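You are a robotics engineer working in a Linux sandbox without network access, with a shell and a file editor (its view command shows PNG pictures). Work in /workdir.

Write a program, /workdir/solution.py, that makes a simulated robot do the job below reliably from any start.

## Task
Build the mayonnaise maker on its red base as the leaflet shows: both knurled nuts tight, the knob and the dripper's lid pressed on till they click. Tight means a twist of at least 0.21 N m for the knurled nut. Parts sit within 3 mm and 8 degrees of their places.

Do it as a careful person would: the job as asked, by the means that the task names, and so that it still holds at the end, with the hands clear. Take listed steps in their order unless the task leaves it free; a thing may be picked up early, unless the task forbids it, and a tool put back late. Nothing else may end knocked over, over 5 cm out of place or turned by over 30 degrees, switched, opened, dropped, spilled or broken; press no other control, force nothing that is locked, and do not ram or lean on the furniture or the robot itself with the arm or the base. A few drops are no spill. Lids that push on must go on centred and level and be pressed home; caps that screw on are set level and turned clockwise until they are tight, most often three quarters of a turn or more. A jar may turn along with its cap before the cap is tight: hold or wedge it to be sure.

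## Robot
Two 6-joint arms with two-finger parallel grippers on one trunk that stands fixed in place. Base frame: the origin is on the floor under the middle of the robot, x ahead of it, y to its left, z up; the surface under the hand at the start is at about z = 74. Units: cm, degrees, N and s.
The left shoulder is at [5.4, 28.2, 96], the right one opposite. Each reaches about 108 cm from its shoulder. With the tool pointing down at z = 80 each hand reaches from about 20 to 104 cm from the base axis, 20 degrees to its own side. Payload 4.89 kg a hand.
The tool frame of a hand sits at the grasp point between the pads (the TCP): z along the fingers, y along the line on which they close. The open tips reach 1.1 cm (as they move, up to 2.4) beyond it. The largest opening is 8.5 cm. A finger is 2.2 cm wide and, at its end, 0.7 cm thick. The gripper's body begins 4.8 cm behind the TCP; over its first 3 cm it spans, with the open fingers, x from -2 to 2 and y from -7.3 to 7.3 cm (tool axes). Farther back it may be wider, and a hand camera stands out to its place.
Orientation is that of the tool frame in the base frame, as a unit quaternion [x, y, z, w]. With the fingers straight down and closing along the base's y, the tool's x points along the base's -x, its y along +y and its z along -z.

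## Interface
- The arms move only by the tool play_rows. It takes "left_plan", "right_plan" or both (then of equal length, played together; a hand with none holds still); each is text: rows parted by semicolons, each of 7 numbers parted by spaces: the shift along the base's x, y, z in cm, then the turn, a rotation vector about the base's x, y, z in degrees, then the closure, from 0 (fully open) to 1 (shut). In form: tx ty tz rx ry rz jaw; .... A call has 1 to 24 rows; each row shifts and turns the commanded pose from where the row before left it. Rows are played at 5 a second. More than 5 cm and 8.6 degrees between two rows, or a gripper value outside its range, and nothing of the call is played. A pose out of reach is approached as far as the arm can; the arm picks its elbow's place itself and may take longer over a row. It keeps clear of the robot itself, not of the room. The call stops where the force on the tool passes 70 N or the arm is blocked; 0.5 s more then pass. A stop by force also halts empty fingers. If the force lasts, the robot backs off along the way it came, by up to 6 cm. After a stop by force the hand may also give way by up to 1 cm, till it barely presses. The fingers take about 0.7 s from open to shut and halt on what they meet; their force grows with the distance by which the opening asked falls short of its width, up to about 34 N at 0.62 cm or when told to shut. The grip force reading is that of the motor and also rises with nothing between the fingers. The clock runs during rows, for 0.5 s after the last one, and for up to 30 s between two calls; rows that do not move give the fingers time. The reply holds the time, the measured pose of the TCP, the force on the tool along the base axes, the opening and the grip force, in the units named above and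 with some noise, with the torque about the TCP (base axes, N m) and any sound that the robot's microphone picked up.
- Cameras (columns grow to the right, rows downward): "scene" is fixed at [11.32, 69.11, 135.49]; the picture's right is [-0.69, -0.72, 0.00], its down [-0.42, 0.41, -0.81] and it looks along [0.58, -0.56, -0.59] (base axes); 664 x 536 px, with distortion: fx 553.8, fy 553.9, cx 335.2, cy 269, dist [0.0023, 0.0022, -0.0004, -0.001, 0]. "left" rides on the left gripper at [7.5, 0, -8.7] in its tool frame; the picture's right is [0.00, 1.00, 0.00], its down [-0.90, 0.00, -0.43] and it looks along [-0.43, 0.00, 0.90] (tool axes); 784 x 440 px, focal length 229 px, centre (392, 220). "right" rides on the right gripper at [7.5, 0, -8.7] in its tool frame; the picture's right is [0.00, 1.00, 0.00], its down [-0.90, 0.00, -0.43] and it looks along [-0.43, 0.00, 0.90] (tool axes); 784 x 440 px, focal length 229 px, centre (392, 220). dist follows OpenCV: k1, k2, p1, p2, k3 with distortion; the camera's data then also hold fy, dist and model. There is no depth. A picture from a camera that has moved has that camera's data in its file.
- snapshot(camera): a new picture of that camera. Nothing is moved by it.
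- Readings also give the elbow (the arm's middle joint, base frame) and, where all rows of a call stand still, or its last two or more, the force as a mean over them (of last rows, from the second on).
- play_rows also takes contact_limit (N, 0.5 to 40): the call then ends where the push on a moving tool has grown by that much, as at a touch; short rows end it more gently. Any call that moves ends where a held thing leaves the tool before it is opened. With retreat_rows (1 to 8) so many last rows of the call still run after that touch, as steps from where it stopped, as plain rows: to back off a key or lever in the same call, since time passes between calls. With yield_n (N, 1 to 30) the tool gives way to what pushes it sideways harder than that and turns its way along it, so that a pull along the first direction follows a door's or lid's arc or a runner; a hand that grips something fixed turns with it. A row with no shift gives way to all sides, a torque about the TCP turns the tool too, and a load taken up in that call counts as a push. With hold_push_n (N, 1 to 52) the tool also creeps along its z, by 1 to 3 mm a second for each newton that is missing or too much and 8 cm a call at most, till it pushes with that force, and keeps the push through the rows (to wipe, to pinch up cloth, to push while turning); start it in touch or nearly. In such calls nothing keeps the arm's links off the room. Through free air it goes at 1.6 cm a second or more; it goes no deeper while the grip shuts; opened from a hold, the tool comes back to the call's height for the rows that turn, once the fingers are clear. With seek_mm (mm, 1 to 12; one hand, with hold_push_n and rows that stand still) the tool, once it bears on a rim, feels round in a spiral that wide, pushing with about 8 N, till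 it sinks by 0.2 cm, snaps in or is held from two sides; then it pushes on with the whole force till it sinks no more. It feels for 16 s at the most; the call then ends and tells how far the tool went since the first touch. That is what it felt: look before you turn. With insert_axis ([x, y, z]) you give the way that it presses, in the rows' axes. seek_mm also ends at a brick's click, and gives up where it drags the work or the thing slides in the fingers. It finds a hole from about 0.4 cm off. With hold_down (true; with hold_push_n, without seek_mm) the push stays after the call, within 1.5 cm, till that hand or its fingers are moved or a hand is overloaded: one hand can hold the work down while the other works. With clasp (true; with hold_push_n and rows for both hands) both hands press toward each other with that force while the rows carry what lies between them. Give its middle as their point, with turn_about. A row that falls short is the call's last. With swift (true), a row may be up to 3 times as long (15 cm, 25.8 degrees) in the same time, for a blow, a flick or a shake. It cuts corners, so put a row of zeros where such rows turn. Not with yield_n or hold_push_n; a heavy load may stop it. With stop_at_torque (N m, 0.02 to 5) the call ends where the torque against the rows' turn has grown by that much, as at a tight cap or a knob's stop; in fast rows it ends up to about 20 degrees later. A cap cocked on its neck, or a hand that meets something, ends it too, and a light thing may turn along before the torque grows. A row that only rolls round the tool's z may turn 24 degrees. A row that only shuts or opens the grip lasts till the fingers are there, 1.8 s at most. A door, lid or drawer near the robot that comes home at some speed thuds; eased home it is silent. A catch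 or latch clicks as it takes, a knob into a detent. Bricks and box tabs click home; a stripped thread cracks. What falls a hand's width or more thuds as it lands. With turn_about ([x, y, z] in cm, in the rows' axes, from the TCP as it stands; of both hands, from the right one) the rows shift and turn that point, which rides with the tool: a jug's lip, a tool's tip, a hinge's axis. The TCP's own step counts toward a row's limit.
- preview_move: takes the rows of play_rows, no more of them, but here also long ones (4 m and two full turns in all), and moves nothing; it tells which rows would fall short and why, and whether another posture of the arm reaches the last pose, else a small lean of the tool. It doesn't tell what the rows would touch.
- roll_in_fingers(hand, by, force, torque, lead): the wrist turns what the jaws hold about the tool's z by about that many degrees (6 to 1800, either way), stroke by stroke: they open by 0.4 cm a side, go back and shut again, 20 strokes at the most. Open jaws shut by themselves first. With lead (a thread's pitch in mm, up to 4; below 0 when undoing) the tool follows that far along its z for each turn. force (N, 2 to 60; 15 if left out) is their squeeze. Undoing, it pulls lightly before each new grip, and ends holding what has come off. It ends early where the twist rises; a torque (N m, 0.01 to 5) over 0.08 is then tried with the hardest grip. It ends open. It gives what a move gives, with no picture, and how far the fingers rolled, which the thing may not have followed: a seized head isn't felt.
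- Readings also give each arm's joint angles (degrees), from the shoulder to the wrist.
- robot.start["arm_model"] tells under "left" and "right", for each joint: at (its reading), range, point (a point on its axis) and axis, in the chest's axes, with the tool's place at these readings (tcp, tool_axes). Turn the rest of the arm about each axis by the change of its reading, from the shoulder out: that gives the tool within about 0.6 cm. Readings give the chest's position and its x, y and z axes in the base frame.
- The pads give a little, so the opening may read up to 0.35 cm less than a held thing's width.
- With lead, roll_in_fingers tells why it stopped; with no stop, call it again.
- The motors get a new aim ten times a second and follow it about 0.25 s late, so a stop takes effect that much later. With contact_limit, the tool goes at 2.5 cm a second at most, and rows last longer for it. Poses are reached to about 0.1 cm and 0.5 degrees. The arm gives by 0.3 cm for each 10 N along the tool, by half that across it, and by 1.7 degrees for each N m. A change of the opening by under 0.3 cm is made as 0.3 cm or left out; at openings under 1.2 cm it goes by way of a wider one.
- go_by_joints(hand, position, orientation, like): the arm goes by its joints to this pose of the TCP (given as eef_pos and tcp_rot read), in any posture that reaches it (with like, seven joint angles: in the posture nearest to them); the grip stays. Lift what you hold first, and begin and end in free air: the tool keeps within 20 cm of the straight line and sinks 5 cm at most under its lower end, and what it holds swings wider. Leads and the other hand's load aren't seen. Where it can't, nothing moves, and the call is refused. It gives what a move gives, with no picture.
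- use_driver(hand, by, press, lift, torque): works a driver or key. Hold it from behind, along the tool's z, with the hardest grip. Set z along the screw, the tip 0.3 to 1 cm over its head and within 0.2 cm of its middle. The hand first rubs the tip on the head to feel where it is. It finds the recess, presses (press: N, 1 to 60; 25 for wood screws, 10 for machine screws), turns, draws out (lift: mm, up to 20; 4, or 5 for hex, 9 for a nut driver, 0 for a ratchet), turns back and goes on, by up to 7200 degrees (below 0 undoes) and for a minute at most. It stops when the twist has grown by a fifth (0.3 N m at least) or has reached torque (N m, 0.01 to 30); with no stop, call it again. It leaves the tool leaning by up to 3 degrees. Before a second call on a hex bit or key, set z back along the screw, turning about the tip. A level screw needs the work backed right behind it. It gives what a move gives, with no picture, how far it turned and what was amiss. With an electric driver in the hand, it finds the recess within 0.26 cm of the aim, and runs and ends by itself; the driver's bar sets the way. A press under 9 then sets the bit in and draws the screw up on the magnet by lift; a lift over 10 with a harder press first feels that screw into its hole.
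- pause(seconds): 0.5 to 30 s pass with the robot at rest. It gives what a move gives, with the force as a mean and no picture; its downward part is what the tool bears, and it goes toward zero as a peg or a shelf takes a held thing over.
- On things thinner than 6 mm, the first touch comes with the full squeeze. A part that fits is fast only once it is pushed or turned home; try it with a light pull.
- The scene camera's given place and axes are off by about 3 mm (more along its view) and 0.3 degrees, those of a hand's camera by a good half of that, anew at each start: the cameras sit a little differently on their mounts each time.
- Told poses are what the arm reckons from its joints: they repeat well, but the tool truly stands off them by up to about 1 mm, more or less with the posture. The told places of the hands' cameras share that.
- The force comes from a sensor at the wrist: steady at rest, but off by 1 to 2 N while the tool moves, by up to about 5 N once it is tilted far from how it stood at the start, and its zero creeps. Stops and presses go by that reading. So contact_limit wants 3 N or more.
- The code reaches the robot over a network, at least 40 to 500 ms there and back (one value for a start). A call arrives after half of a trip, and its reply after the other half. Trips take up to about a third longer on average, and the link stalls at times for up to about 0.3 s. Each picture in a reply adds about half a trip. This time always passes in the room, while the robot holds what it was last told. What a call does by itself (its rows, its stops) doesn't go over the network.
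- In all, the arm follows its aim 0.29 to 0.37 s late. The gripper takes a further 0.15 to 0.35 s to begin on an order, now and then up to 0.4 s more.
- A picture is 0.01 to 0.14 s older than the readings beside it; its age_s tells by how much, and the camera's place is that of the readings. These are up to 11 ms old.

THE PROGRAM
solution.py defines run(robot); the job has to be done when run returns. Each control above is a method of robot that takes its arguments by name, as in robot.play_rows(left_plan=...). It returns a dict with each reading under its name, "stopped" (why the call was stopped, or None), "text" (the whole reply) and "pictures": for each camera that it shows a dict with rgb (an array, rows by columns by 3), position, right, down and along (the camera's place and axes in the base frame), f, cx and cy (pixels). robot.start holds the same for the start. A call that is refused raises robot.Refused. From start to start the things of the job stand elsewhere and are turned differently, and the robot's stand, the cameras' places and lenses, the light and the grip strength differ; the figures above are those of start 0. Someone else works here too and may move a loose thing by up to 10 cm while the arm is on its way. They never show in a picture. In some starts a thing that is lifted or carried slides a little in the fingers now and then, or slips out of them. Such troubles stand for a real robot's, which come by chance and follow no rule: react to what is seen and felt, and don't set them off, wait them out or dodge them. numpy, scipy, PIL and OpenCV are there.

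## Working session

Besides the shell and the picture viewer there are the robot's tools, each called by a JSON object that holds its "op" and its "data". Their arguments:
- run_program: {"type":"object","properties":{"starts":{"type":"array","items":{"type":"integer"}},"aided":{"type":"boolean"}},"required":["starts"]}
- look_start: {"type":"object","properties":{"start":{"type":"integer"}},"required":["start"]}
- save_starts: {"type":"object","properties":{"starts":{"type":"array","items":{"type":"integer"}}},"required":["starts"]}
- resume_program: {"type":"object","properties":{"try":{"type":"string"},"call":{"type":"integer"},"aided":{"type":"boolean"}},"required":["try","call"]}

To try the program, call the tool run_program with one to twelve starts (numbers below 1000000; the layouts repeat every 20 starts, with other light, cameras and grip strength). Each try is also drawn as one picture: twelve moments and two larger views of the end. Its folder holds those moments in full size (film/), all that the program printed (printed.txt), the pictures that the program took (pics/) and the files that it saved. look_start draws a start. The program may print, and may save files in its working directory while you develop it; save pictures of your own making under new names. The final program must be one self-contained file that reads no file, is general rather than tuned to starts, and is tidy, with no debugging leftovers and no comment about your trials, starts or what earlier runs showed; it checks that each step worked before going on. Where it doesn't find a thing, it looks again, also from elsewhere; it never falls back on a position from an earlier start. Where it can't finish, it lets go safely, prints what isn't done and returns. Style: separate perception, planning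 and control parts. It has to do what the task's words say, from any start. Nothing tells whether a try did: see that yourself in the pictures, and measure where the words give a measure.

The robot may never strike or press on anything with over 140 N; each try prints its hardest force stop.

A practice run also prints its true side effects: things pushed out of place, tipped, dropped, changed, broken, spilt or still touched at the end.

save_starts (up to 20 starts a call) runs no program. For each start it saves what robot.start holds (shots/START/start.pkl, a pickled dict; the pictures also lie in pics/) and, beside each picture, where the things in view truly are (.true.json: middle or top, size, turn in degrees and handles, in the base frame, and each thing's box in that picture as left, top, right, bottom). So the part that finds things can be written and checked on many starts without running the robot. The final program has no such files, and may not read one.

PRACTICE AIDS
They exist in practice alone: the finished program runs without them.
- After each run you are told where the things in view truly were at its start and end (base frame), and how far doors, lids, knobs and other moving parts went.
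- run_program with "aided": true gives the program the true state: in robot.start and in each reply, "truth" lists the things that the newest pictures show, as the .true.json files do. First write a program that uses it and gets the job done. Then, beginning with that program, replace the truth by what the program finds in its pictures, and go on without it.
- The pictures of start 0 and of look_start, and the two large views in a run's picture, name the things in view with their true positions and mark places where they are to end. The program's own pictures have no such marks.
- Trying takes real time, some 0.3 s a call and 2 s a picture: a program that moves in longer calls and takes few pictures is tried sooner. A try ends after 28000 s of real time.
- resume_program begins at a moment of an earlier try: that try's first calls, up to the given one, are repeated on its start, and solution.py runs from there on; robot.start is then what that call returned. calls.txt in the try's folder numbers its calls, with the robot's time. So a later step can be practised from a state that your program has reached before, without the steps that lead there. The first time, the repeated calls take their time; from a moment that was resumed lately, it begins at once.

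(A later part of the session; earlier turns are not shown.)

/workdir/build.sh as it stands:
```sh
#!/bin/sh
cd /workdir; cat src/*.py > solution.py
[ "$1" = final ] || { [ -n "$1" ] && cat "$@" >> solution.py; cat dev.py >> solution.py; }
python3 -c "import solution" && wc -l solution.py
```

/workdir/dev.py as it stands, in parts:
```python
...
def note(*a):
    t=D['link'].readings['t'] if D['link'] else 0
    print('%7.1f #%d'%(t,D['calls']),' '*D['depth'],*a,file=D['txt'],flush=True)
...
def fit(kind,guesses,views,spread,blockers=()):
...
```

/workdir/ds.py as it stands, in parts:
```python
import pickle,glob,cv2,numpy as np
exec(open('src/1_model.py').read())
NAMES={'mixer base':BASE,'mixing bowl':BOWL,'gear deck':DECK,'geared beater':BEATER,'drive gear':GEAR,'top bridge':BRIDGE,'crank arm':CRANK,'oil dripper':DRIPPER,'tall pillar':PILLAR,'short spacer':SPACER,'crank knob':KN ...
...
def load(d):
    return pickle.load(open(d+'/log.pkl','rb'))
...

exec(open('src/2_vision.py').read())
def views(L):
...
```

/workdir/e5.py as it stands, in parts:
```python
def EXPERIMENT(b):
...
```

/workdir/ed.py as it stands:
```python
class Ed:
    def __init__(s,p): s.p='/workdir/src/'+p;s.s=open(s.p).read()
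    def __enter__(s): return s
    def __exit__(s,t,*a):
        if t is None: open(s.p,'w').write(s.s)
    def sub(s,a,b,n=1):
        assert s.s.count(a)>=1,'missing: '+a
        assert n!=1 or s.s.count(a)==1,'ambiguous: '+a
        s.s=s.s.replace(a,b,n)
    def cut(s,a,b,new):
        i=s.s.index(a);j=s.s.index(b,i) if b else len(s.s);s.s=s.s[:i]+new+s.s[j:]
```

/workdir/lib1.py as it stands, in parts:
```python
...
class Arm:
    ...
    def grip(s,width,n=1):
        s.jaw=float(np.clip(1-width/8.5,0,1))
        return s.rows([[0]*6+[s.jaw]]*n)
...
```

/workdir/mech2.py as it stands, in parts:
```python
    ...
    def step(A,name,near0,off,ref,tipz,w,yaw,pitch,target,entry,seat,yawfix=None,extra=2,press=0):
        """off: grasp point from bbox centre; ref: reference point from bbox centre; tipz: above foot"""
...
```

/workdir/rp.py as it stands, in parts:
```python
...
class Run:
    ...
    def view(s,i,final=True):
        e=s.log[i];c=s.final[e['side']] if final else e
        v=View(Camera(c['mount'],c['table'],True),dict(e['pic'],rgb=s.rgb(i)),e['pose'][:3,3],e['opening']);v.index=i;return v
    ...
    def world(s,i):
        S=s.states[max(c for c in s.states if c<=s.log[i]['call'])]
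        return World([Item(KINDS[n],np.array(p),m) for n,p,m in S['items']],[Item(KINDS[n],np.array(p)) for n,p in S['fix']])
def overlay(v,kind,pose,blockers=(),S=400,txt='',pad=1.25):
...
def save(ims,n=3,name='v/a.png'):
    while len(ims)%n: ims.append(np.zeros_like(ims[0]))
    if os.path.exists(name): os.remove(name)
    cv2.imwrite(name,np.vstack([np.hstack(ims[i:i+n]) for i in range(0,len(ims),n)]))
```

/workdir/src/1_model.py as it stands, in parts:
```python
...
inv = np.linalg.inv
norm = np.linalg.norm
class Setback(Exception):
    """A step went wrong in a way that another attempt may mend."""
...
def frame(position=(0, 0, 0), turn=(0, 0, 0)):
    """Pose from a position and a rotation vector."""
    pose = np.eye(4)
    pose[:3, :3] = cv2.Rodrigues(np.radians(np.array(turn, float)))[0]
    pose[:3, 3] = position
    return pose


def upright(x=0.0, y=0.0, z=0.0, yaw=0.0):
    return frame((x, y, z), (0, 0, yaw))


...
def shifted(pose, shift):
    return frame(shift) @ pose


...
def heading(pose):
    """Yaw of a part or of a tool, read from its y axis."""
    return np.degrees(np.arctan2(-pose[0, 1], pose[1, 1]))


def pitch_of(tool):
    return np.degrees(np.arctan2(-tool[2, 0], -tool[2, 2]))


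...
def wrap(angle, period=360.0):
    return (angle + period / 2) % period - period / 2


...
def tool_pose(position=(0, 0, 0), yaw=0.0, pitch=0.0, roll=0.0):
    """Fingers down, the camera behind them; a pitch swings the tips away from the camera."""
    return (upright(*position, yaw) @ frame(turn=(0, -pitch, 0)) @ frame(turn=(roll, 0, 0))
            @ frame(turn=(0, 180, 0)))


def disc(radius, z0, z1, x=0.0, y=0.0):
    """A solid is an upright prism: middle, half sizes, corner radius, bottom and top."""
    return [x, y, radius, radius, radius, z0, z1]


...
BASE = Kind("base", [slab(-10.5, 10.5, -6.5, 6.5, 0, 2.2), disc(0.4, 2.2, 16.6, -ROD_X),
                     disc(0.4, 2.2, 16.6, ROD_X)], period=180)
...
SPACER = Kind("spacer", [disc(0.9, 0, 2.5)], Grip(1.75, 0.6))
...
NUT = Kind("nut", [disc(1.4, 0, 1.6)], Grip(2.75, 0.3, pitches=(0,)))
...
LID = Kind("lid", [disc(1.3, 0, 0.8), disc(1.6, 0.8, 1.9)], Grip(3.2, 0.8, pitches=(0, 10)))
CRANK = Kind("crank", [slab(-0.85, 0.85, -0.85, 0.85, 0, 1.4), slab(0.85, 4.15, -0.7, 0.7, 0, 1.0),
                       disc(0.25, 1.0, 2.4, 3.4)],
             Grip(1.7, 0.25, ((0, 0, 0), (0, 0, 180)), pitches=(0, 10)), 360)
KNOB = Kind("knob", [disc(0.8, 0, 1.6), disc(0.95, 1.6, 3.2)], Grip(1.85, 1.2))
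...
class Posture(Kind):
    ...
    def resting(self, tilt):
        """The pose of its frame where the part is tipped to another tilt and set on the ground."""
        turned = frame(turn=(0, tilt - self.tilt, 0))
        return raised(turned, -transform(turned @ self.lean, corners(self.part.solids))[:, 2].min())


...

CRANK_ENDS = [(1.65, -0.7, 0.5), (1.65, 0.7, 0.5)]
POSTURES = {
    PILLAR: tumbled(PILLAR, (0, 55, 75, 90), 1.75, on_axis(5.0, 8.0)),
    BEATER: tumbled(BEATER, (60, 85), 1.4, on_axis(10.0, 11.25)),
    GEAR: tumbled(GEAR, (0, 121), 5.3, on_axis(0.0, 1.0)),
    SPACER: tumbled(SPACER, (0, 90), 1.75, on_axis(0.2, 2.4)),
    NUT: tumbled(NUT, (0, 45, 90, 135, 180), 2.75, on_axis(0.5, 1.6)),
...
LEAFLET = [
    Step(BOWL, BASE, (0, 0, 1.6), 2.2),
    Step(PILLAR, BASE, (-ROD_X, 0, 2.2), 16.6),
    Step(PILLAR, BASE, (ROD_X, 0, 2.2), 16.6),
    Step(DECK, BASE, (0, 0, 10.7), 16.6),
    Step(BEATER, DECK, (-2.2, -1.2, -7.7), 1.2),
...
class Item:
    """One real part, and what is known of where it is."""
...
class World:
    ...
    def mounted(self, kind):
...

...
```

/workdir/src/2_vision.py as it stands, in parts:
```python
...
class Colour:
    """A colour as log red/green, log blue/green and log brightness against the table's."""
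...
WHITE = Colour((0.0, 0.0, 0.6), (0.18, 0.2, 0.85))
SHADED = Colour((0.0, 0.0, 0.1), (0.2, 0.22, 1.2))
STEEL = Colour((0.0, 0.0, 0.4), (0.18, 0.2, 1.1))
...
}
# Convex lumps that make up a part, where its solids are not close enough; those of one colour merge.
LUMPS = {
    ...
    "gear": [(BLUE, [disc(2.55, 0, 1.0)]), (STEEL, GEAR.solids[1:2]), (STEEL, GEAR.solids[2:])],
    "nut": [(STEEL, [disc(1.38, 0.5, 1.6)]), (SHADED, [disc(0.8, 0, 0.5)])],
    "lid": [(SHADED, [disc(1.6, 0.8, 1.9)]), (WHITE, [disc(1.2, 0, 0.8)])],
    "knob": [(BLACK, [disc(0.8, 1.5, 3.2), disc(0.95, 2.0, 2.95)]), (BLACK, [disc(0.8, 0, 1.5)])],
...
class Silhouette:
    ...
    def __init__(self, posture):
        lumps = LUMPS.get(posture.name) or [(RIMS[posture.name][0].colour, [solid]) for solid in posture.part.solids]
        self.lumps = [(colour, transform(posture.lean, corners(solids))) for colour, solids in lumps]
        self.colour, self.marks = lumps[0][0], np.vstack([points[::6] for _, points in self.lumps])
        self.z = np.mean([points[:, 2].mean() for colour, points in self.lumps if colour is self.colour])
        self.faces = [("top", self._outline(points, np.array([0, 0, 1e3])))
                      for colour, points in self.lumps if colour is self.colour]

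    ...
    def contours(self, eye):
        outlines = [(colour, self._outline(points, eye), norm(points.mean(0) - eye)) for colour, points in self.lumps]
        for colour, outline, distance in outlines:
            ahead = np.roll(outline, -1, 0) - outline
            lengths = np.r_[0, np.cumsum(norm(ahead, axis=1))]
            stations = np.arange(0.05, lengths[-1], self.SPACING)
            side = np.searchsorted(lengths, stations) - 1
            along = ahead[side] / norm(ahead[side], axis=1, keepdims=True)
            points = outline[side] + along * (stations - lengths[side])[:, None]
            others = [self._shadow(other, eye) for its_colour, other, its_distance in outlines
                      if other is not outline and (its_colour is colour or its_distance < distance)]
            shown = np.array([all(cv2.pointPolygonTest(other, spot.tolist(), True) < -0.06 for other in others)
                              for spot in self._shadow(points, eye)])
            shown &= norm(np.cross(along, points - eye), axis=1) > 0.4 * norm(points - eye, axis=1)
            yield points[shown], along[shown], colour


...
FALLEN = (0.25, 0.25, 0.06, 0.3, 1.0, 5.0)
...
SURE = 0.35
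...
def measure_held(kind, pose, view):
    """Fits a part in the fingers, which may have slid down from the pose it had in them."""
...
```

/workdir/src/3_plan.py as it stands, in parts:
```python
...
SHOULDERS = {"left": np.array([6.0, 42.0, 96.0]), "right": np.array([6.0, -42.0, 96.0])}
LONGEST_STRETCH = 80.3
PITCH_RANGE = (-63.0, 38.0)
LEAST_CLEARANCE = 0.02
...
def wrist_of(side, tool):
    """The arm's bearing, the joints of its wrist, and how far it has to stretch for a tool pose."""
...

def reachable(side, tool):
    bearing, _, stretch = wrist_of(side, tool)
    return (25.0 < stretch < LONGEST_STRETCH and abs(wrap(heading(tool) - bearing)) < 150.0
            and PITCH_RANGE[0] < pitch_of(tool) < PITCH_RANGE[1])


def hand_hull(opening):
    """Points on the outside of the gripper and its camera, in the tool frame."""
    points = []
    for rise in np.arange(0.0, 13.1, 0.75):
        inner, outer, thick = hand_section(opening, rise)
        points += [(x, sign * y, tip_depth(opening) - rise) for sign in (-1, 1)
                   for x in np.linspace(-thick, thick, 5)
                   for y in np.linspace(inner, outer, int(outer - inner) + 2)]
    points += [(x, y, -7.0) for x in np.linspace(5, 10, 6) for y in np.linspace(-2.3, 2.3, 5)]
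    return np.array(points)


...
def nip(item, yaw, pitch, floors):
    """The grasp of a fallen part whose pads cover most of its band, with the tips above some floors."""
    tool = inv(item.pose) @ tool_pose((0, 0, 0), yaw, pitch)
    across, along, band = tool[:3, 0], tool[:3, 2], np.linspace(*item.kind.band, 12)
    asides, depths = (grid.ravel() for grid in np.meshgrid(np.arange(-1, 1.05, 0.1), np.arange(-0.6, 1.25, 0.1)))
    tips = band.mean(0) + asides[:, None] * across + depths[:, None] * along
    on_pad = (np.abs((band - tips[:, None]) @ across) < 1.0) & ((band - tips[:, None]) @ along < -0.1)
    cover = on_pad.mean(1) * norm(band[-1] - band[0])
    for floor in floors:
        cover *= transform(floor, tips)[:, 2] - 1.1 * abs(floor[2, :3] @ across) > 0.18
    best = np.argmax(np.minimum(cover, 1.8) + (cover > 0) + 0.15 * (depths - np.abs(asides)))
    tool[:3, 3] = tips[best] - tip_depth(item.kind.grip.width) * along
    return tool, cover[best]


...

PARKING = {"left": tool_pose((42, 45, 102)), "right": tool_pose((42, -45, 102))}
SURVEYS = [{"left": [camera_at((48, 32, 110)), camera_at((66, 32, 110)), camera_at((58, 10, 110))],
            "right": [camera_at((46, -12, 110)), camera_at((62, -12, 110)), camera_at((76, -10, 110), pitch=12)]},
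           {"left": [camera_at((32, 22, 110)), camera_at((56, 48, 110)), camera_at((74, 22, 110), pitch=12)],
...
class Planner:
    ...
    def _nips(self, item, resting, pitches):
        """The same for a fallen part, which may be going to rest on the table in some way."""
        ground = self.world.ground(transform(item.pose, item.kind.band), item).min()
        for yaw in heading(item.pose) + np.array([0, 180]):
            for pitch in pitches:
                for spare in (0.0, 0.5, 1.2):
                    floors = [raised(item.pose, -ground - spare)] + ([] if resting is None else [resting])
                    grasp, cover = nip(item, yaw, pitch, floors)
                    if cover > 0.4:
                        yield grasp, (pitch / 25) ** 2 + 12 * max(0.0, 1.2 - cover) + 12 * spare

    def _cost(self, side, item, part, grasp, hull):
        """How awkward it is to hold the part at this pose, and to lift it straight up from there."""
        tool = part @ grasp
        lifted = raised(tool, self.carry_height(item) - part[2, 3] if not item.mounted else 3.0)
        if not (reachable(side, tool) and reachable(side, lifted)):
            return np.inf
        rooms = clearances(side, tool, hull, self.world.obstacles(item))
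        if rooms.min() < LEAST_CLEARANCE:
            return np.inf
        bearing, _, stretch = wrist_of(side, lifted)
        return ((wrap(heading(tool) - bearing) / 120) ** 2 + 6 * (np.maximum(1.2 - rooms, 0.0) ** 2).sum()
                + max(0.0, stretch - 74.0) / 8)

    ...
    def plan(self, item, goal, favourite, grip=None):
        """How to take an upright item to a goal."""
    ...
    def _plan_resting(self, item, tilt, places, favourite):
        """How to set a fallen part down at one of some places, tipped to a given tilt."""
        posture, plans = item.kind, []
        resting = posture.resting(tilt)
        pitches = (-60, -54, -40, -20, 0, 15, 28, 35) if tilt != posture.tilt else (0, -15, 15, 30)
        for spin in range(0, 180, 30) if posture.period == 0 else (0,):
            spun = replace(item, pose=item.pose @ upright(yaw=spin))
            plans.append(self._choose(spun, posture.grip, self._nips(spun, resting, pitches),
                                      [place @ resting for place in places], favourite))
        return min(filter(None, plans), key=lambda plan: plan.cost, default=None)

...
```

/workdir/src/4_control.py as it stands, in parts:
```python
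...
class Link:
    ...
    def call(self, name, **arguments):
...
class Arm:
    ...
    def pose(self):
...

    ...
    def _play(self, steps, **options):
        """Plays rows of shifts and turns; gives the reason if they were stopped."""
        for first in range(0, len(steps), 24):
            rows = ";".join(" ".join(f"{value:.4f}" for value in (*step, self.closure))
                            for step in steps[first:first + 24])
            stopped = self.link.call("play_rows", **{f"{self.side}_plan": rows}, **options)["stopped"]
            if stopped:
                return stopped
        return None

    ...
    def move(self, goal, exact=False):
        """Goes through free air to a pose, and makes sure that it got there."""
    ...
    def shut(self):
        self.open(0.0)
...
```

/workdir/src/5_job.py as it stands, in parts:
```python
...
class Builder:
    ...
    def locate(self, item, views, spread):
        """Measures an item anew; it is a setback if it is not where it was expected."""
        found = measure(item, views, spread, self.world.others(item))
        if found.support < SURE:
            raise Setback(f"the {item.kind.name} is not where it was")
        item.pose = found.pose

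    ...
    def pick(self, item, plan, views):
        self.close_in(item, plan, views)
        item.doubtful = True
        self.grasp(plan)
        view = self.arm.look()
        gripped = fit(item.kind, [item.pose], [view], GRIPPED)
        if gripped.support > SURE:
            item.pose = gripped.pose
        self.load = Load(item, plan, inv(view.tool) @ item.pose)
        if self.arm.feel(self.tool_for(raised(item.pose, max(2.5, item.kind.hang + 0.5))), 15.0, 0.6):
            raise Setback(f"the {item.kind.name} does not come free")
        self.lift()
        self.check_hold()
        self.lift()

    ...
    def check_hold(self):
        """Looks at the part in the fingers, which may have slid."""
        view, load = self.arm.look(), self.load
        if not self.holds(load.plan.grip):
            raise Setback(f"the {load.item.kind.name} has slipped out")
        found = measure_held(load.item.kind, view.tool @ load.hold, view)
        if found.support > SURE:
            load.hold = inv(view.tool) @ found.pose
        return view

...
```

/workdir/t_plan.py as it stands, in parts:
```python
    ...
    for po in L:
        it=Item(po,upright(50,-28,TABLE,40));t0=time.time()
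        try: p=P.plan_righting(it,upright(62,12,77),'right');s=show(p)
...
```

```bash
cd /workdir && python3 - <<'E'
from ed import Ed
with Ed('3_plan.py') as e:
    e.sub("                + max(0.0, stretch - 74.0) / 8)","                + max(0.0, stretch - 74.0) / 8 + max(0.0, -50.0 - pitch_of(tool)) / 5)")
    e.sub("(-60, -54, -40, -20, 0, 15, 28, 35)","(-60, -55, -40, -20, 0, 15, 29, 36)")
with Ed('1_model.py') as e:
    e.sub("[(1.65, -0.7, 0.5), (1.65, 0.7, 0.5)]","[(1.65, -0.7, 0.75), (1.65, 0.7, 0.75)]")
E
sed -i 's/upright(50,-28,TABLE,40)/upright(40,-30,TABLE,40)/' t_plan.py; python3 t_plan.py | grep -v ' 0 right'; ./build.sh e5.py
```

```text
pillar 55 right pitch -20 yaw 40 -> pitch 35 yaw -0 cost 0.7 goal [ 60.   -36.    76.43] 0.4s
pillar 75 right pitch -40 yaw 40 -> pitch 35 yaw -0 cost 2.8 goal [ 60.   -36.    77.74] 0.6s
pillar 90 left pitch 29 yaw -140 -> pitch -61 yaw 180 cost 9.9 goal [ 44.   -36.    78.25] 0.2s
beater 60 right pitch 0 yaw 40 -> pitch -25 yaw -0 cost 3.9 goal [ 60.   -36.    70.42] 3.7s
beater 85 right pitch -15 yaw 40 -> pitch -15 yaw -0 cost 5.9 goal [ 60. -36.  74.] 3.5s
gear 121 right pitch 29 yaw -140 -> pitch -61 yaw -0 cost 10.3 goal [ 52.   -36.    76.97] 0.7s
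spacer 90 right pitch 29 yaw -140 -> pitch -61 yaw -0 cost 14.8 goal [ 52.   -36.    75.25] 0.3s
nut 0 left pitch 0 yaw -50 -> pitch 0 yaw -45 cost 8.0 goal [ 44. -36.  74.] 2.4s
nut 45 right pitch -20 yaw 40 -> pitch 25 yaw -0 cost 6.0 goal [ 60.   -36.    73.71] 0.7s
nut 90 right pitch 29 yaw -140 -> pitch -61 yaw -0 cost 15.0 goal [ 52.  -36.   74.8] 0.4s
nut 135 right pitch 29 yaw -140 -> pitch -61 yaw -0 cost 12.8 goal [ 52.   -36.    75.55] 0.6s
nut 180 right pitch -55 yaw 40 -> pitch 35 yaw -0 cost 21.2 goal [ 60.   -36.    75.39] 1.2s
dripper 60 left pitch 0 yaw -140 -> pitch 30 yaw -45 cost 3.9 goal [ 52.   -36.    72.89] 3.5s
dripper 90 right pitch -15 yaw 40 -> pitch -15 yaw -0 cost 6.6 goal [ 60. -36.  74.] 3.3s
dripper 180 right pitch 29 yaw -80 -> pitch -61 yaw -0 cost 9.4 goal [ 52.   -36.    75.59] 5.2s
lid 0 left pitch 0 yaw -50 -> pitch 0 yaw -45 cost 7.6 goal [ 44. -36.  74.] 2.5s
lid 60 left pitch 15 yaw -140 -> pitch -45 yaw 45 cost 6.6 goal [ 44.   -36.    74.22] 0.8s
lid 90 right pitch 29 yaw -140 -> pitch -61 yaw -0 cost 12.3 goal [ 52.   -36.    74.95] 0.6s
lid 135 right pitch 29 yaw -140 -> pitch -61 yaw -0 cost 12.8 goal [ 52.   -36.    75.69] 0.7s
lid 180 right pitch -55 yaw 40 -> pitch 35 yaw -0 cost 18.2 goal [ 60.   -36.    75.59] 2.1s
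crank 60 left pitch 15 yaw -140 -> pitch -45 yaw 45 cost 9.5 goal [ 44.  -36.   74.4] 0.6s
crank 90 right pitch 29 yaw -140 -> pitch -61 yaw -0 cost 21.6 goal [ 52.  -36.   75.2] 0.3s
crank 60 left pitch 15 yaw -140 -> pitch -45 yaw 45 cost 9.5 goal [ 44.  -36.   74.4] 0.6s
crank 90 right pitch 29 yaw -140 -> pitch -61 yaw -0 cost 21.6 goal [ 52.  -36.   75.2] 0.3s
crank 180 right pitch 29 yaw -140 -> pitch -61 yaw -0 cost 14.6 goal [ 52.   -36.    74.85] 0.4s
knob 87 right pitch 29 yaw -140 -> pitch -58 yaw -0 cost 10.5 goal [ 52.   -36.    75.55] 0.3s
knob 180 left pitch 0 yaw -50 -> pitch 0 yaw -45 cost 11.6 goal [ 44. -36.  74.] 3.0s
1987 solution.py
```

```bash
cd /workdir && python3 - <<'E'
from ed import Ed
with Ed('3_plan.py') as e:
    e.cut("def reachable","def hand_hull",'''def reachable(side, tool):
    """Whether an arm gets to a pose, clear of the other one where that is parked."""
    bearing, wrist, stretch = wrist_of(side, tool)
    parked = PARKING["left" if side == "right" else "right"][:2, 3]
    return (25.0 < stretch < LONGEST_STRETCH and abs(wrap(heading(tool) - bearing)) < 150.0
            and PITCH_RANGE[0] < pitch_of(tool) < PITCH_RANGE[1]
            and norm(np.vstack([wrist, tool[:3, 3]])[:, :2] - parked, axis=1).min() > 26.0)


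''')
    e.sub('''PARKING = {"left": tool_pose((42, 45, 102)), "right": tool_pose((42, -45, 102))}
''','')
    e.sub("LONGEST_STRETCH = 80.3\n",'''PARKING = {"left": tool_pose((42, 45, 102)), "right": tool_pose((42, -45, 102))}
LONGEST_STRETCH = 80.3
''')
E
./build.sh e5.py; cat nt.py
```

```text
1990 solution.py
import sys,re,glob
"""notable lines of notes"""
def notable(l):
    m=re.search(r'fit (\w+) (\w+) .*sup ([\d.]+)',l)
    if m:
        mv=[abs(float(x)) for x in re.search(r'moved \[(.*?)\]',l).group(1).split()]
        e=re.search(r'err \[(.*?)\]',l);er=[abs(float(x)) for x in e.group(1).split()] if e else [0]
        return float(m.group(3))<(.4 if m.group(1)=='beater' else .55) or max(mv)>.28 or max(er)>.28
    if 'inexact' in l or re.search(r'#\d+ +(approach|locate_host|in_place|square_up|mesh|calibrate|clear_hand|survey|-> (left|right))',l): return False
    if re.search(r'thread_on \[0. 0.\]|-> True foot -?0\.[01]',l): return False
    m=re.search(r'touch at 5.0 N short \[(.*?)\]',l)
    if m and float(m.group(1).split()[2])<.5: return False
    return True
if __name__=='__main__':
    t0=float(sys.argv[2]) if len(sys.argv)>2 else 0
    for l in open(sys.argv[1]+'/notes.txt'):
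        try:
            if float(l.split()[0])<t0: continue
        except: pass
        if notable(l): print(re.sub(r' +',' ',l.rstrip())[:330 if 'roll' in l else 170])
```

{"op": "run_program", "data": {"starts": [46,47,48,49], "aided": true}}

```text
start 46: the program ran to its end; ended at 334 s after 178 calls; force stops 0; side effects: none; picture: runs/022_start46/film.png
truly, at the start (base frame, cm): mixer base middle [63.0, 10.9, 82.3], turned -78.0 degrees; mixing bowl middle [75.6, 41.5, 78.1], turned -94.0 degrees; gear deck middle [56.9, 38.8, 75.0], turned -101.0 degrees; geared beater middle [83.4, -11.3, 80.8], turned -115.0 degrees; geared beater middle [80.9, -16.7, 80.8], turned -115.0 degrees; drive gear middle [49.7, 0.5, 76.5], turned -91.0 degrees; top bridge middle [78.3, 10.2, 74.5], turned -96.0 degrees; crank arm middle [56.3, -15.0, 75.2], turned -71.0 degrees; oil dripper middle [78.5, -21.7, 85.3], turned -115.0 degrees; tall pillar middle [69.0, -18.8, 79.4], turned -91.0 degrees; short spacer middle [69.3, -8.8, 76.4], turned -91.0 degrees; tall pillar middle [68.9, -23.8, 79.4], turned -91.0 degrees; short spacer middle [69.1, -13.8, 76.4], turned -91.0 degrees; crank knob middle [48.1, -17.5, 75.6], turned -75.0 degrees; dripper lid middle [69.7, 31.3, 74.9], turned -96.0 degrees; knurled nut middle [64.2, -11.2, 76.0], turned -91.0 degrees
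truly, at the end (base frame, cm): mixer base middle [63.0, 10.9, 82.3], turned -78.0 degrees; mixing bowl middle [75.6, 41.5, 78.1], turned -94.0 degrees; gear deck middle [56.9, 38.8, 75.0], turned -101.0 degrees; geared beater middle [83.4, -11.3, 80.8], turned -115.0 degrees; geared beater middle [80.9, -16.7, 80.8], turned -115.0 degrees; drive gear middle [49.7, 0.5, 76.5], turned -91.0 degrees; top bridge middle [78.3, 10.2, 74.5], turned -96.0 degrees; crank arm middle [56.3, -15.0, 75.2], turned -71.0 degrees; oil dripper middle [78.5, -21.7, 85.3], turned -115.0 degrees; tall pillar middle [69.0, -18.8, 79.4], turned -91.0 degrees; short spacer middle [59.0, -36.0, 75.2], turned -113.0 degrees; tall pillar middle [68.9, -23.8, 79.4], turned -91.0 degrees; short spacer middle [69.1, -13.8, 76.4], turned -91.0 degrees; crank knob middle [48.1, -17.5, 75.6], turned -75.0 degrees; dripper lid middle [45.1, 28.0, 75.6], turned -90.0 degrees; knurled nut middle [64.2, -11.2, 76.0], turned -91.0 degrees
lid 90 SETBACK no plan to topple
crank SETBACK no plan to topple
spacer 90 | U

start 47: the program ran to its end; ended at 377 s after 179 calls; force stops 0; side effects: none; picture: runs/022_start47/film.png
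truly, at the start (base frame, cm): mixer base middle [62.6, 12.2, 82.3], turned -81.0 degrees; mixing bowl middle [74.6, 40.8, 78.1], turned -102.0 degrees; gear deck middle [59.5, 37.0, 75.0], turned -99.0 degrees; geared beater middle [83.2, -11.1, 80.8], turned -104.0 degrees; geared beater middle [81.7, -16.9, 80.8], turned -104.0 degrees; drive gear middle [46.4, 0.5, 76.5], turned -99.0 degrees; top bridge middle [78.3, 11.9, 74.5], turned -91.0 degrees; crank arm middle [55.3, -12.2, 75.2], turned -102.0 degrees; oil dripper middle [80.4, -22.2, 85.3], turned -104.0 degrees; tall pillar middle [69.8, -15.2, 79.4], turned -102.0 degrees; short spacer middle [71.8, -5.5, 76.4], turned -102.0 degrees; tall pillar middle [68.8, -20.1, 79.4], turned -102.0 degrees; short spacer middle [70.8, -10.3, 76.4], turned -102.0 degrees; crank knob middle [51.2, -23.4, 75.6], turned -68.0 degrees; dripper lid middle [74.8, 28.6, 74.9], turned -117.0 degrees; knurled nut middle [66.4, -6.9, 76.0], turned -102.0 degrees
truly, at the end (base frame, cm): mixer base middle [62.6, 12.2, 82.3], turned -81.0 degrees; mixing bowl middle [74.6, 40.8, 78.1], turned -102.0 degrees; gear deck middle [59.5, 37.0, 75.0], turned -99.0 degrees; geared beater middle [83.2, -11.1, 80.8], turned -104.0 degrees; geared beater middle [81.7, -16.9, 80.8], turned -104.0 degrees; drive gear middle [46.4, 0.5, 76.5], turned -99.0 degrees; top bridge middle [78.3, 11.9, 74.5], turned -91.0 degrees; crank arm middle [55.3, -12.2, 75.2], turned -102.0 degrees; oil dripper middle [80.4, -22.2, 85.3], turned -104.0 degrees; tall pillar middle [69.8, -15.2, 79.4], turned -102.0 degrees; short spacer middle [71.8, -5.5, 76.4], turned -102.0 degrees; tall pillar middle [68.8, -20.1, 79.4], turned -102.0 degrees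; short spacer middle [70.8, -10.3, 76.4], turned -102.0 degrees; crank knob middle [44.6, -19.4, 75.6], turned 60.0 degrees; dripper lid middle [45.1, 28.2, 75.6], turned -90.0 degrees; knurled nut middle [66.4, -6.9, 76.0], turned -102.0 degrees
knob 87 | U
lid 90 SETBACK no plan to topple
crank SETBACK no plan to topple

start 48: the program ran to its end; ended at 359 s after 178 calls; force stops 0; side effects: none; picture: runs/022_start48/film.png
truly, at the start (base frame, cm): mixer base middle [62.8, 11.8, 82.3], turned -82.0 degrees; mixing bowl middle [74.7, 40.7, 78.1], turned -99.0 degrees; gear deck middle [57.4, 36.2, 75.0], turned -100.0 degrees; geared beater middle [89.8, -8.1, 80.8], turned -111.0 degrees; geared beater middle [87.7, -13.7, 80.8], turned -111.0 degrees; drive gear middle [47.8, -3.4, 76.5], turned -84.0 degrees; top bridge middle [77.5, 14.3, 74.5], turned -77.0 degrees; crank arm middle [50.2, -17.6, 75.2], turned -89.0 degrees; oil dripper middle [85.8, -18.8, 85.3], turned -111.0 degrees; tall pillar middle [69.8, -18.0, 79.4], turned -100.0 degrees; short spacer middle [71.4, -8.2, 76.4], turned -100.0 degrees; tall pillar middle [68.9, -22.9, 79.4], turned -100.0 degrees; short spacer middle [70.6, -13.1, 76.4], turned -100.0 degrees; crank knob middle [49.5, -10.9, 75.6], turned -112.0 degrees; dripper lid middle [71.0, 30.6, 74.9], turned -82.0 degrees; knurled nut middle [66.1, -9.8, 76.0], turned -100.0 degrees
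truly, at the end (base frame, cm): mixer base middle [62.8, 11.8, 82.3], turned -82.0 degrees; mixing bowl middle [74.7, 40.7, 78.1], turned -99.0 degrees; gear deck middle [57.4, 36.2, 75.0], turned -100.0 degrees; geared beater middle [89.8, -8.1, 80.8], turned -111.0 degrees; geared beater middle [87.7, -13.7, 80.8], turned -111.0 degrees; drive gear middle [47.8, -3.4, 76.5], turned -84.0 degrees; top bridge middle [77.5, 14.3, 74.5], turned -77.0 degrees; crank arm middle [50.2, -17.6, 75.2], turned -89.0 degrees; oil dripper middle [85.8, -18.8, 85.3], turned -111.0 degrees; tall pillar middle [69.8, -18.0, 79.4], turned -100.0 degrees; short spacer middle [59.1, -36.1, 75.2], turned -113.0 degrees; tall pillar middle [68.9, -22.9, 79.4], turned -100.0 degrees; short spacer middle [70.6, -13.1, 76.4], turned -100.0 degrees; crank knob middle [49.5, -10.9, 75.6], turned -112.0 degrees; dripper lid middle [44.8, 44.6, 75.6], turned -45.0 degrees; knurled nut middle [66.1, -9.8, 76.0], turned -100.0 degrees
lid 90 SETBACK no plan to topple
crank SETBACK no plan to topple
spacer 90 | U

start 49: the program ran to its end; ended at 369 s after 185 calls; force stops 0; side effects: none; picture: runs/022_start49/film.png
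truly, at the start (base frame, cm): mixer base middle [62.1, 10.8, 82.3], turned -90.0 degrees; mixing bowl middle [75.2, 38.2, 78.1], turned -98.0 degrees; gear deck middle [55.2, 37.1, 75.0], turned -80.0 degrees; geared beater middle [76.9, -8.3, 80.8], turned -87.0 degrees; geared beater middle [77.3, -14.3, 80.8], turned -87.0 degrees; drive gear middle [46.5, 6.1, 76.5], turned -107.0 degrees; top bridge middle [76.8, 14.3, 74.5], turned -72.0 degrees; crank arm middle [58.3, -12.8, 75.2], turned -61.0 degrees; oil dripper middle [77.6, -19.8, 85.3], turned -87.0 degrees; tall pillar middle [69.8, -15.0, 79.4], turned -90.0 degrees; short spacer middle [69.8, -5.0, 76.4], turned -90.0 degrees; tall pillar middle [69.8, -20.0, 79.4], turned -90.0 degrees; short spacer middle [69.8, -10.0, 76.4], turned -90.0 degrees; crank knob middle [51.9, -25.0, 75.6], turned -123.0 degrees; dripper lid middle [73.7, 28.4, 74.9], turned -85.0 degrees; knurled nut middle [64.8, -7.5, 76.0], turned -90.0 degrees
truly, at the end (base frame, cm): mixer base middle [62.1, 10.8, 82.3], turned -90.0 degrees; mixing bowl middle [75.2, 38.2, 78.1], turned -98.0 degrees; gear deck middle [55.2, 37.1, 75.0], turned -80.0 degrees; geared beater middle [76.9, -8.3, 80.8], turned -87.0 degrees; geared beater middle [77.3, -14.3, 80.8], turned -87.0 degrees; drive gear middle [46.5, 6.1, 76.5], turned -107.0 degrees; top bridge middle [76.8, 14.3, 74.5], turned -72.0 degrees; crank arm middle [58.3, -12.8, 75.2], turned -61.0 degrees; oil dripper middle [77.6, -19.8, 85.3], turned -87.0 degrees; tall pillar middle [69.8, -15.0, 79.4], turned -90.0 degrees; short spacer middle [69.8, -5.0, 76.4], turned -90.0 degrees; tall pillar middle [69.8, -20.0, 79.4], turned -90.0 degrees; short spacer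 middle [69.8, -10.0, 76.4], turned -90.0 degrees; dripper lid middle [45.0, 20.6, 75.6], turned -45.0 degrees; knurled nut middle [64.8, -7.5, 76.0], turned -90.0 degrees; knurled nut middle [64.8, -15.5, 76.0], turned -90.0 degrees
knob 87 | U
lid 90 SETBACK the lid is not where it was
crank SETBACK no plan to topple
```

```bash
cd /workdir && sed -n '/===== lid/,/===== crank/p' runs/022_start49/notes.txt | cut -c1-190 | sed 's/  */ /g'; sed -n '/===== spacer/,$p' runs/022_start46/notes.txt | cut -c1-190| sed 's/  */ /g'; grep identify runs/022*/notes.txt | sed 's/  */ /g'
```

```text
 214.3 #109 ===== lid
 223.0 #113 fit lid ROUGH [36] sup 0.98 n 57 moved [-0.02 -0.02 -0.01] [ 0. -0. -0.] err [-0.03 -0.03 -0.02] 0.0 tilt 0
 223.0 #113 set_aside
 223.0 #113 close_in lid left pitch 36 yaw 90 -> pitch -54 yaw 45 cost 12.7 to [44. 20. 75.59]
 232.3 #117 fit lid 0 STRAYED [37] [0.72] 105 moved [ 0.05 0.01 -0.04] [-0. 0.1 0.3] at [73.72 28.39 74.89] tilt 0 err [ 0.02 -0.01 -0.01] true tilt 0
 234.8 #119 fit lid 0 STRAYED [37, 38] [0.71 0.53] 202 moved [ 0.01 0.01 -0. ] [-0. -0.1 0.2] at [73.73 28.39 74.89] tilt 0 err [ 0.03 -0.01 -0.01] true tilt 0
 236.9 #121 fit lid 0 GRIPPED [39] [0.47] 82 moved [-0.09 0.03 -0. ] [ 0. -0. -0.2] at [73.63 28.43 74.89] tilt 0 err [-0.07 0.03 -0.11] true tilt 0
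 241.3 #124 fit lid 0 SLID [40] [0.5] 83 moved [-0. 0.01 0.01] [-0. -0. 0.] at [73.66 28.43 94.96] tilt 0 err [-0.04 0.03 -0.04] true tilt 0
 241.3 #124 fit lid 0 TWISTED [40] [0.58] 88 moved [ 0.04 0.45 -0.13] [ 0. -1.7 0.2] at [73.7 28.84 94.82] tilt 2 err [ 0. 0.44 -0.18] true tilt 0
 246.5 #126 fit lid 0 SLID [41] [0.5] 85 moved [-0.12 -0.12 -0.5 ] [ 0. -0. -0.] at [44.58 20.55 93.52] tilt 90 err [-0.12 -0.15 -0.48] true tilt 90
 246.5 #126 fit lid 0 TWISTED [41] [0.52] 88 moved [-0.15 -0.16 -0.66] [ 0.7 -2.3 0.5] at [44.56 20.49 93.4 ] tilt 88 err [-0.14 -0.21 -0.6 ] true tilt 90
 264.1 #132 examine
 285.4 #145 identify lid [42, 43, 44] True 90 at [44.92 20.66 75.6 ] tilt 89 err [-0.08 0.06 0. ] true tilt 90
 285.4 #145 set_aside
 285.4 #145 close_in lid left pitch 29 yaw 44 -> pitch -62 yaw -135 cost 16.1 to [44. 20. 74.95]
 298.2 #150 fit lid 90 STRAYED [45] [0.45] 122 moved [-0.03 -0.12 -0.04] [-0. 0.1 0. ] at [44.9 20.54 75.56] tilt 90 err [-0.1 -0.06 -0.04] true tilt 90
 302.6 #153 fit lid 90 STRAYED [45, 46] [0.47 0.22] 242 moved [ 0.02 0.03 -0.04] [0. 0.2 0. ] at [44.92 20.57 75.53] tilt 90 err [-0.08 -0.03 -0.07] true tilt 90
 302.6 #153 SETBACK the lid is not where it was
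 302.6 #153 clear_hand
 312.5 #155 survey
 333.2 #169 stock base[ 62.1 10.8 74. -89.9] bridge[ 76. 14. 74.1 -71.9] deck[ 55.4 37.1 74.2 -80.4] bowl[75.2 38.3 74. -0.2] gear[ 46.5 6.1 74. -16.5] beater[ 77.2 -14.3 7
 333.2 #169 ===== crank
 203.2 #107 ===== spacer
 212.6 #109 fit spacer ROUGH [41] sup 0.98 n 32 moved [-0.01 -0.05 -0.01] [ 0. -0. -0.] err [-0.04 -0.03 -0. ] 0.0 tilt 0
 212.6 #109 set_aside
 212.6 #109 close_in spacer right pitch 29 yaw -0 -> pitch -61 yaw 0 cost 12.4 to [ 52. -36. 74.89]
 222.8 #113 fit spacer 0 STRAYED [42] [0.92] 71 moved [ 0.02 0.01 -0.05] [-0. -0. -0.1] at [69.27 -8.82 76.4 ] tilt 0 err [-0.03 -0.02 0. ] true tilt 0
 225.5 #115 fit spacer 0 STRAYED [42, 43] [0.92 0.76] 138 moved [-0.09 -0. 0.09] [-0. -0.1 -0.1] at [69.18 -8.82 76.49] tilt 0 err [-0.12 -0.02 0.09] true tilt 0
 228.7 #118 fit spacer 0 GRIPPED [44] [0.49] 32 moved [ 0.09 0.03 -0.01] [ 0. 0. -0.1] at [69.27 -8.79 76.49] tilt 0 err [-0.03 0.01 -0.01] true tilt 0
 232.7 #121 fit spacer 0 SLID [45] [0.95] 31 moved [ 0.02 0. -0.02] [-0. 0. -0.] at [69.27 -8.83 95.83] tilt 0 err [ 0.07 -0.03 0.03] true tilt 0
 236.3 #123 fit spacer 0 SLID [46] [0.83] 37 moved [-0.23 0.01 -0.49] [ 0. -0. -0.] at [ 53.01 -35.91 94.03] tilt 90 err [-0.19 -0.01 -0.57] true tilt 90
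 253.3 #129 examine
 272.8 #142 identify spacer [47, 48, 49] True 90 at [ 53.49 -35.81 74.87] tilt 91 err [-0.01 -0.01 0.07] true tilt 90
 272.8 #142 --- righting
 272.8 #142 set_aside
 272.8 #142 close_in spacer right pitch -55 yaw -1 -> pitch 36 yaw -0 cost 15.7 to [ 60. -36. 75.25]
 282.2 #147 fit spacer 90 STRAYED [50] [0.91] 64 moved [ 0.04 0.01 -0.02] [-0. -0.1 0.7] at [ 53.52 -35.8 74.85] tilt 90 err [0.02 0. 0.05] true tilt 90
 285.6 #150 fit spacer 90 STRAYED [50, 51] [0.85 0.81] 129 moved [-0.01 -0.02 -0.01] [-0. -0.1 -0.7] at [ 53.52 -35.82 74.84] tilt 90 err [ 0.02 -0.02 0.04] true tilt 90
 288.9 #153 fit spacer 90 GRIPPED [52] [0.62] 46 moved [-0.01 0. -0. ] [ 0. -0. -1.4] at [ 53.51 -35.82 74.84] tilt 90 err [ 0.01 -0.02 0.04] true tilt 90
 293.0 #156 fit spacer 90 SLID [53] [0.91] 33 moved [-0.03 0.01 -0.04] [-0. -0. 0.] at [ 53.49 -35.83 95.41] tilt 91 err [-0.01 -0.03 -0.09] true tilt 90
 296.7 #158 fit spacer 90 SLID [54] [0.81] 46 moved [ 0.06 -0. -0.02] [ 0. -0. 0.1] at [ 59.21 -36.03 94.46] tilt 0 err [ 0.11 -0.03 -0.04] true tilt 2
 310.4 #162 touch at 4.0 N short [-0.01 -0.05 0.57] F [0. 0.4 0.6]
 315.3 #165 examine
 333.4 #178 identify spacer [55, 56, 57] True UPRIGHT at [ 58.99 -36.02 75.21] tilt 0 err [-0.01 -0.02 0.01] true tilt 0
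runs/022_start46/notes.txt: 142.1 #77 identify lid [25, 26, 27] True 90 at [45.16 27.94 75.66] tilt 90 err [ 0.06 -0.06 0.06] true tilt 90
runs/022_start46/notes.txt: 272.8 #142 identify spacer [47, 48, 49] True 90 at [ 53.49 -35.81 74.87] tilt 91 err [-0.01 -0.01 0.07] true tilt 90
runs/022_start46/notes.txt: 333.4 #178 identify spacer [55, 56, 57] True UPRIGHT at [ 58.99 -36.02 75.21] tilt 0 err [-0.01 -0.02 0.01] true tilt 0
runs/022_start47/notes.txt: 154.8 #75 identify knob [25, 26, 27] True 87 at [ 45.09 -18.7 74.91] tilt 87 err [-0.01 -0. 0.01] true tilt 86
runs/022_start47/notes.txt: 234.1 #111 identify knob [33, 34, 35] True UPRIGHT at [ 44.55 -19.39 75.64] tilt 0 err [-0.05 0.01 0.04] true tilt 0
runs/022_start47/notes.txt: 310.1 #149 identify lid [42, 43, 44] True 90 at [45.07 28.19 75.59] tilt 89 err [-0.03 -0.01 -0.01] true tilt 90
runs/022_start48/notes.txt: 146.9 #78 identify lid [25, 26, 27] True 90 at [44.8 44.62 75.65] tilt 89 err [-0. 0.02 0.05] true tilt 90
runs/022_start48/notes.txt: 298.6 #143 identify spacer [47, 48, 49] True 90 at [ 53.23 -35.87 74.94] tilt 90 err [0.03 0.03 0.14] true tilt 90
runs/022_start48/notes.txt: 358.4 #178 identify spacer [55, 56, 57] True UPRIGHT at [ 59.1 -36.07 75.32] tilt 0 err [-0. 0.03 0.12] true tilt 0
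runs/022_start49/notes.txt: 145.1 #74 identify knob [25, 26, 27] True 87 at [ 45.45 -29.16 74.98] tilt 87 err [-0.05 0.04 0.08] true tilt 87
runs/022_start49/notes.txt: 214.3 #109 identify knob [33, 34, 35] True UPRIGHT at [ 45.01 -35.95 75.63] tilt 0 err [ 0.01 -0.05 0.03] true tilt 0
runs/022_start49/notes.txt: 285.4 #145 identify lid [42, 43, 44] True 90 at [44.92 20.66 75.6 ] tilt 89 err [-0.08 0.06 0. ] true tilt 90
```

```bash
cd /workdir && cat > t_tmp.py <<'E'
from rp import *
R=Run('runs/022_start49');po=POSTURES[LID][2]
f=fit(po,[upright(45,20.6,74,44),upright(45,20.6,74,224)],[R.view(i) for i in (42,43,44)],FALLEN);print(f.shares)
ims=[overlay(R.view(i),po,f.pose,S=240,txt=str(i),pad=1.3) for i in (42,43,44,45,46)]
save(ims,5)
E
python3 t_tmp.py
```

```text
[np.float64(0.5413209194386447), np.float64(0.5364000470592425), np.float64(0.5326110500733829)]
```

View /workdir/v/a.png

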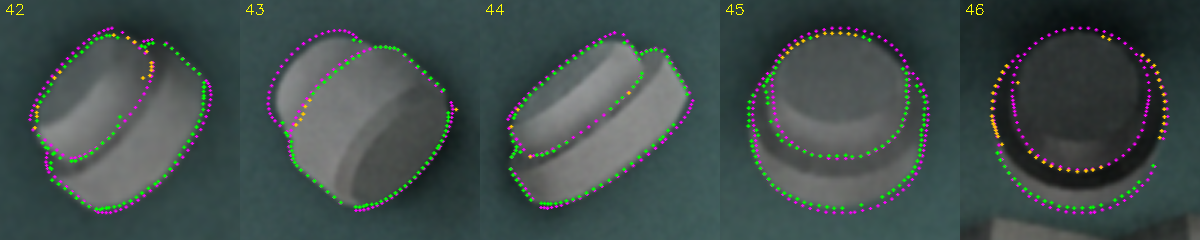

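```bash
cd /workdir && python3 - <<'E'
from ed import Ed
with Ed('2_vision.py') as e:
    e.sub("SHADED = Colour((0.0, 0.0, 0.1), (0.2, 0.22, 1.2))","SHADED = Colour((0.0, 0.0, 0.1), (0.2, 0.22, 1.5))")
    e.sub('''[(STEEL, [disc(1.38, 0.5, 1.6)]), (SHADED, [disc(0.8, 0, 0.5)])],''','''[(SHADED, [disc(1.38, 0.5, 1.6)]), (SHADED, [disc(0.8, 0, 0.5)])],''')
    e.sub('''[(SHADED, [disc(1.6, 0.8, 1.9)]), (WHITE, [disc(1.2, 0, 0.8)])],''','''[(SHADED, [disc(1.45, 0.8, 1.9), disc(1.58, 0.9, 1.7)]), (SHADED, [disc(1.1, 0, 0.8), disc(1.22, 0.2, 0.8)])],''')
    e.sub("; those of one colour merge."," to its shape.")
    e.sub('''                      if other is not outline and (its_colour is colour or its_distance < distance)]''','''                      if other is not outline and (its_distance < distance or not self.stepped)]''')
    e.sub("for its_colour, other, its_distance in","for _, other, its_distance in")
    e.sub('''        self.z = np.mean([points[:, 2].mean()''','''        self.stepped = posture.part in (NUT, LID)       # only the step between their lumps tells which way up they are
        self.z = np.mean([points[:, 2].mean()''')
with Ed('5_job.py') as e:
    e.sub('''        if found.support < SURE:
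            raise Setback(f"the {item.kind.name} is not where it was")''','''        if found.support < SURE and not (item.fallen and found.mean_support > SURE):
            raise Setback(f"the {item.kind.name} is not where it was")''')
    e.sub('''        found = measure_held(load.item.kind, view.tool @ load.hold, view)
        if found.support > SURE:
            load.hold = inv(view.tool) @ found.pose
''','''        if not load.item.fallen:
            found = measure_held(load.item.kind, view.tool @ load.hold, view)
            if found.support > SURE:
                load.hold = inv(view.tool) @ found.pose
''')
    e.sub("        if gripped.support > SURE:","        if gripped.support > SURE and not item.fallen:")
with Ed('3_plan.py') as e:
    e.sub("@ across) < 1.0) & ((band - tips[:, None]) @ along < -0.1)","@ across) < 1.05) & ((band - tips[:, None]) @ along < -0.05)")
    e.sub("@ across) > 0.18","@ across) > 0.15")
    e.sub("if cover > 0.4:","if cover > 0.3:")
E
cat > t_tmp.py <<'E'
from rp import *
for k,t,to in [(LID,90,180),(LID,180,90),(LID,90,0),(NUT,180,90),(NUT,90,0),(CRANK,0,90),(CRANK,90,0),(CRANK,180,90),(KNOB,87,0),(SPACER,90,0)]:
    po=next(p for p in POSTURES[k] if p.tilt==t);it=Item(po,upright(0,0,0));o=[]
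    for yaw in (0,180):
        for p in (-60,-55,29,36):
            g,c=nip(it,yaw,p,[np.eye(4),po.resting(to)]);q=pitch_of(po.resting(to)@g)
            if -63<q<38: o.append('%d>%.0f %.2f'%(p,q,c))
    print(k.name,t,to,o)
R=Run('runs/022_start49');po=POSTURES[LID][2]
f=fit(po,[upright(45,20.6,74,44),upright(45,20.6,74,224)],[R.view(i) for i in (42,43,44,45,46)],FALLEN);print(np.array(f.shares))
E
python3 t_tmp.py
```

```text
lid 90 180 ['29>-61 0.82', '36>-54 0.82', '-60>30 0.64', '-55>35 0.46']
lid 180 90 ['-60>30 0.82', '-55>35 0.82', '29>-61 0.46', '36>-54 0.64']
lid 90 0 ['-60>30 1.10', '-55>35 1.10', '29>-61 1.10', '36>-54 1.10']
nut 180 90 ['-60>30 0.83', '-55>35 0.64', '29>-61 0.46', '36>-54 0.37']
nut 90 0 ['-60>30 0.92', '-55>35 0.83', '29>-61 1.10', '36>-54 1.10']
crank 0 90 ['29>-61 0.47', '36>-54 0.35', '-60>30 0.58', '-55>35 0.47']
crank 90 0 ['-60>30 0.23', '-55>35 0.35', '29>-61 0.58', '36>-54 0.47']
crank 180 90 ['-60>30 0.70', '-55>35 0.70', '29>-61 1.17', '36>-54 0.93']
knob 87 0 ['-60>27 1.10', '-55>32 1.10', '29>-58 1.10', '36>-51 1.10']
spacer 90 0 ['-60>30 1.47', '-55>35 1.28', '29>-61 1.47', '36>-54 1.10']
[0.86 0.6  0.8  0.82 0.56]
```

```bash
cd /workdir && cat > inj.py <<'E'
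import os
START=int(os.getcwd().rsplit('start',1)[1]) if 'start' in os.getcwd() else 0
RNG=np.random.default_rng(START)
def inject(steps):
    _put=Builder.put;todo=set(steps)
    def put(self,step):
        n=LEAFLET.index(step)
        if n in todo:
            todo.discard(n);a=self.arm;base=self.world.mounted(BASE).pose[:3,3];s=(base-a.pose[:3,3])*[1,1,0]*RNG.uniform(.15,.6)+np.r_[RNG.uniform(-4,2),RNG.uniform(-3,3),0]
            try: a.move(shifted(a.pose,s)@frame(turn=(0,RNG.uniform(-12,12),0)))
            except Setback: pass
            a.closure=max(0,1-(self.load.plan.grip.width+1)/8.5);self.link.call('play_rows',**{a.side+'_plan':';'.join(['0.3 0.3 0 0 0 0 %.2f'%a.closure]*4)});a.shut()
            note('INJECTED DROP',step.kind.name,a.pose[:3,3]);print('(dropped %s)'%step.kind.name)
        return _put(self,step)
    Builder.put=put
E
cat > e6.py <<'E'
COUNT=7
if START<52: pass
else:
    del EXPERIMENT
    inject([4,12,int(RNG.choice([1,6,7,10,13,14,15]))])
E
./build.sh inj.py e5.py e6.py
```

```text
2012 solution.py
```

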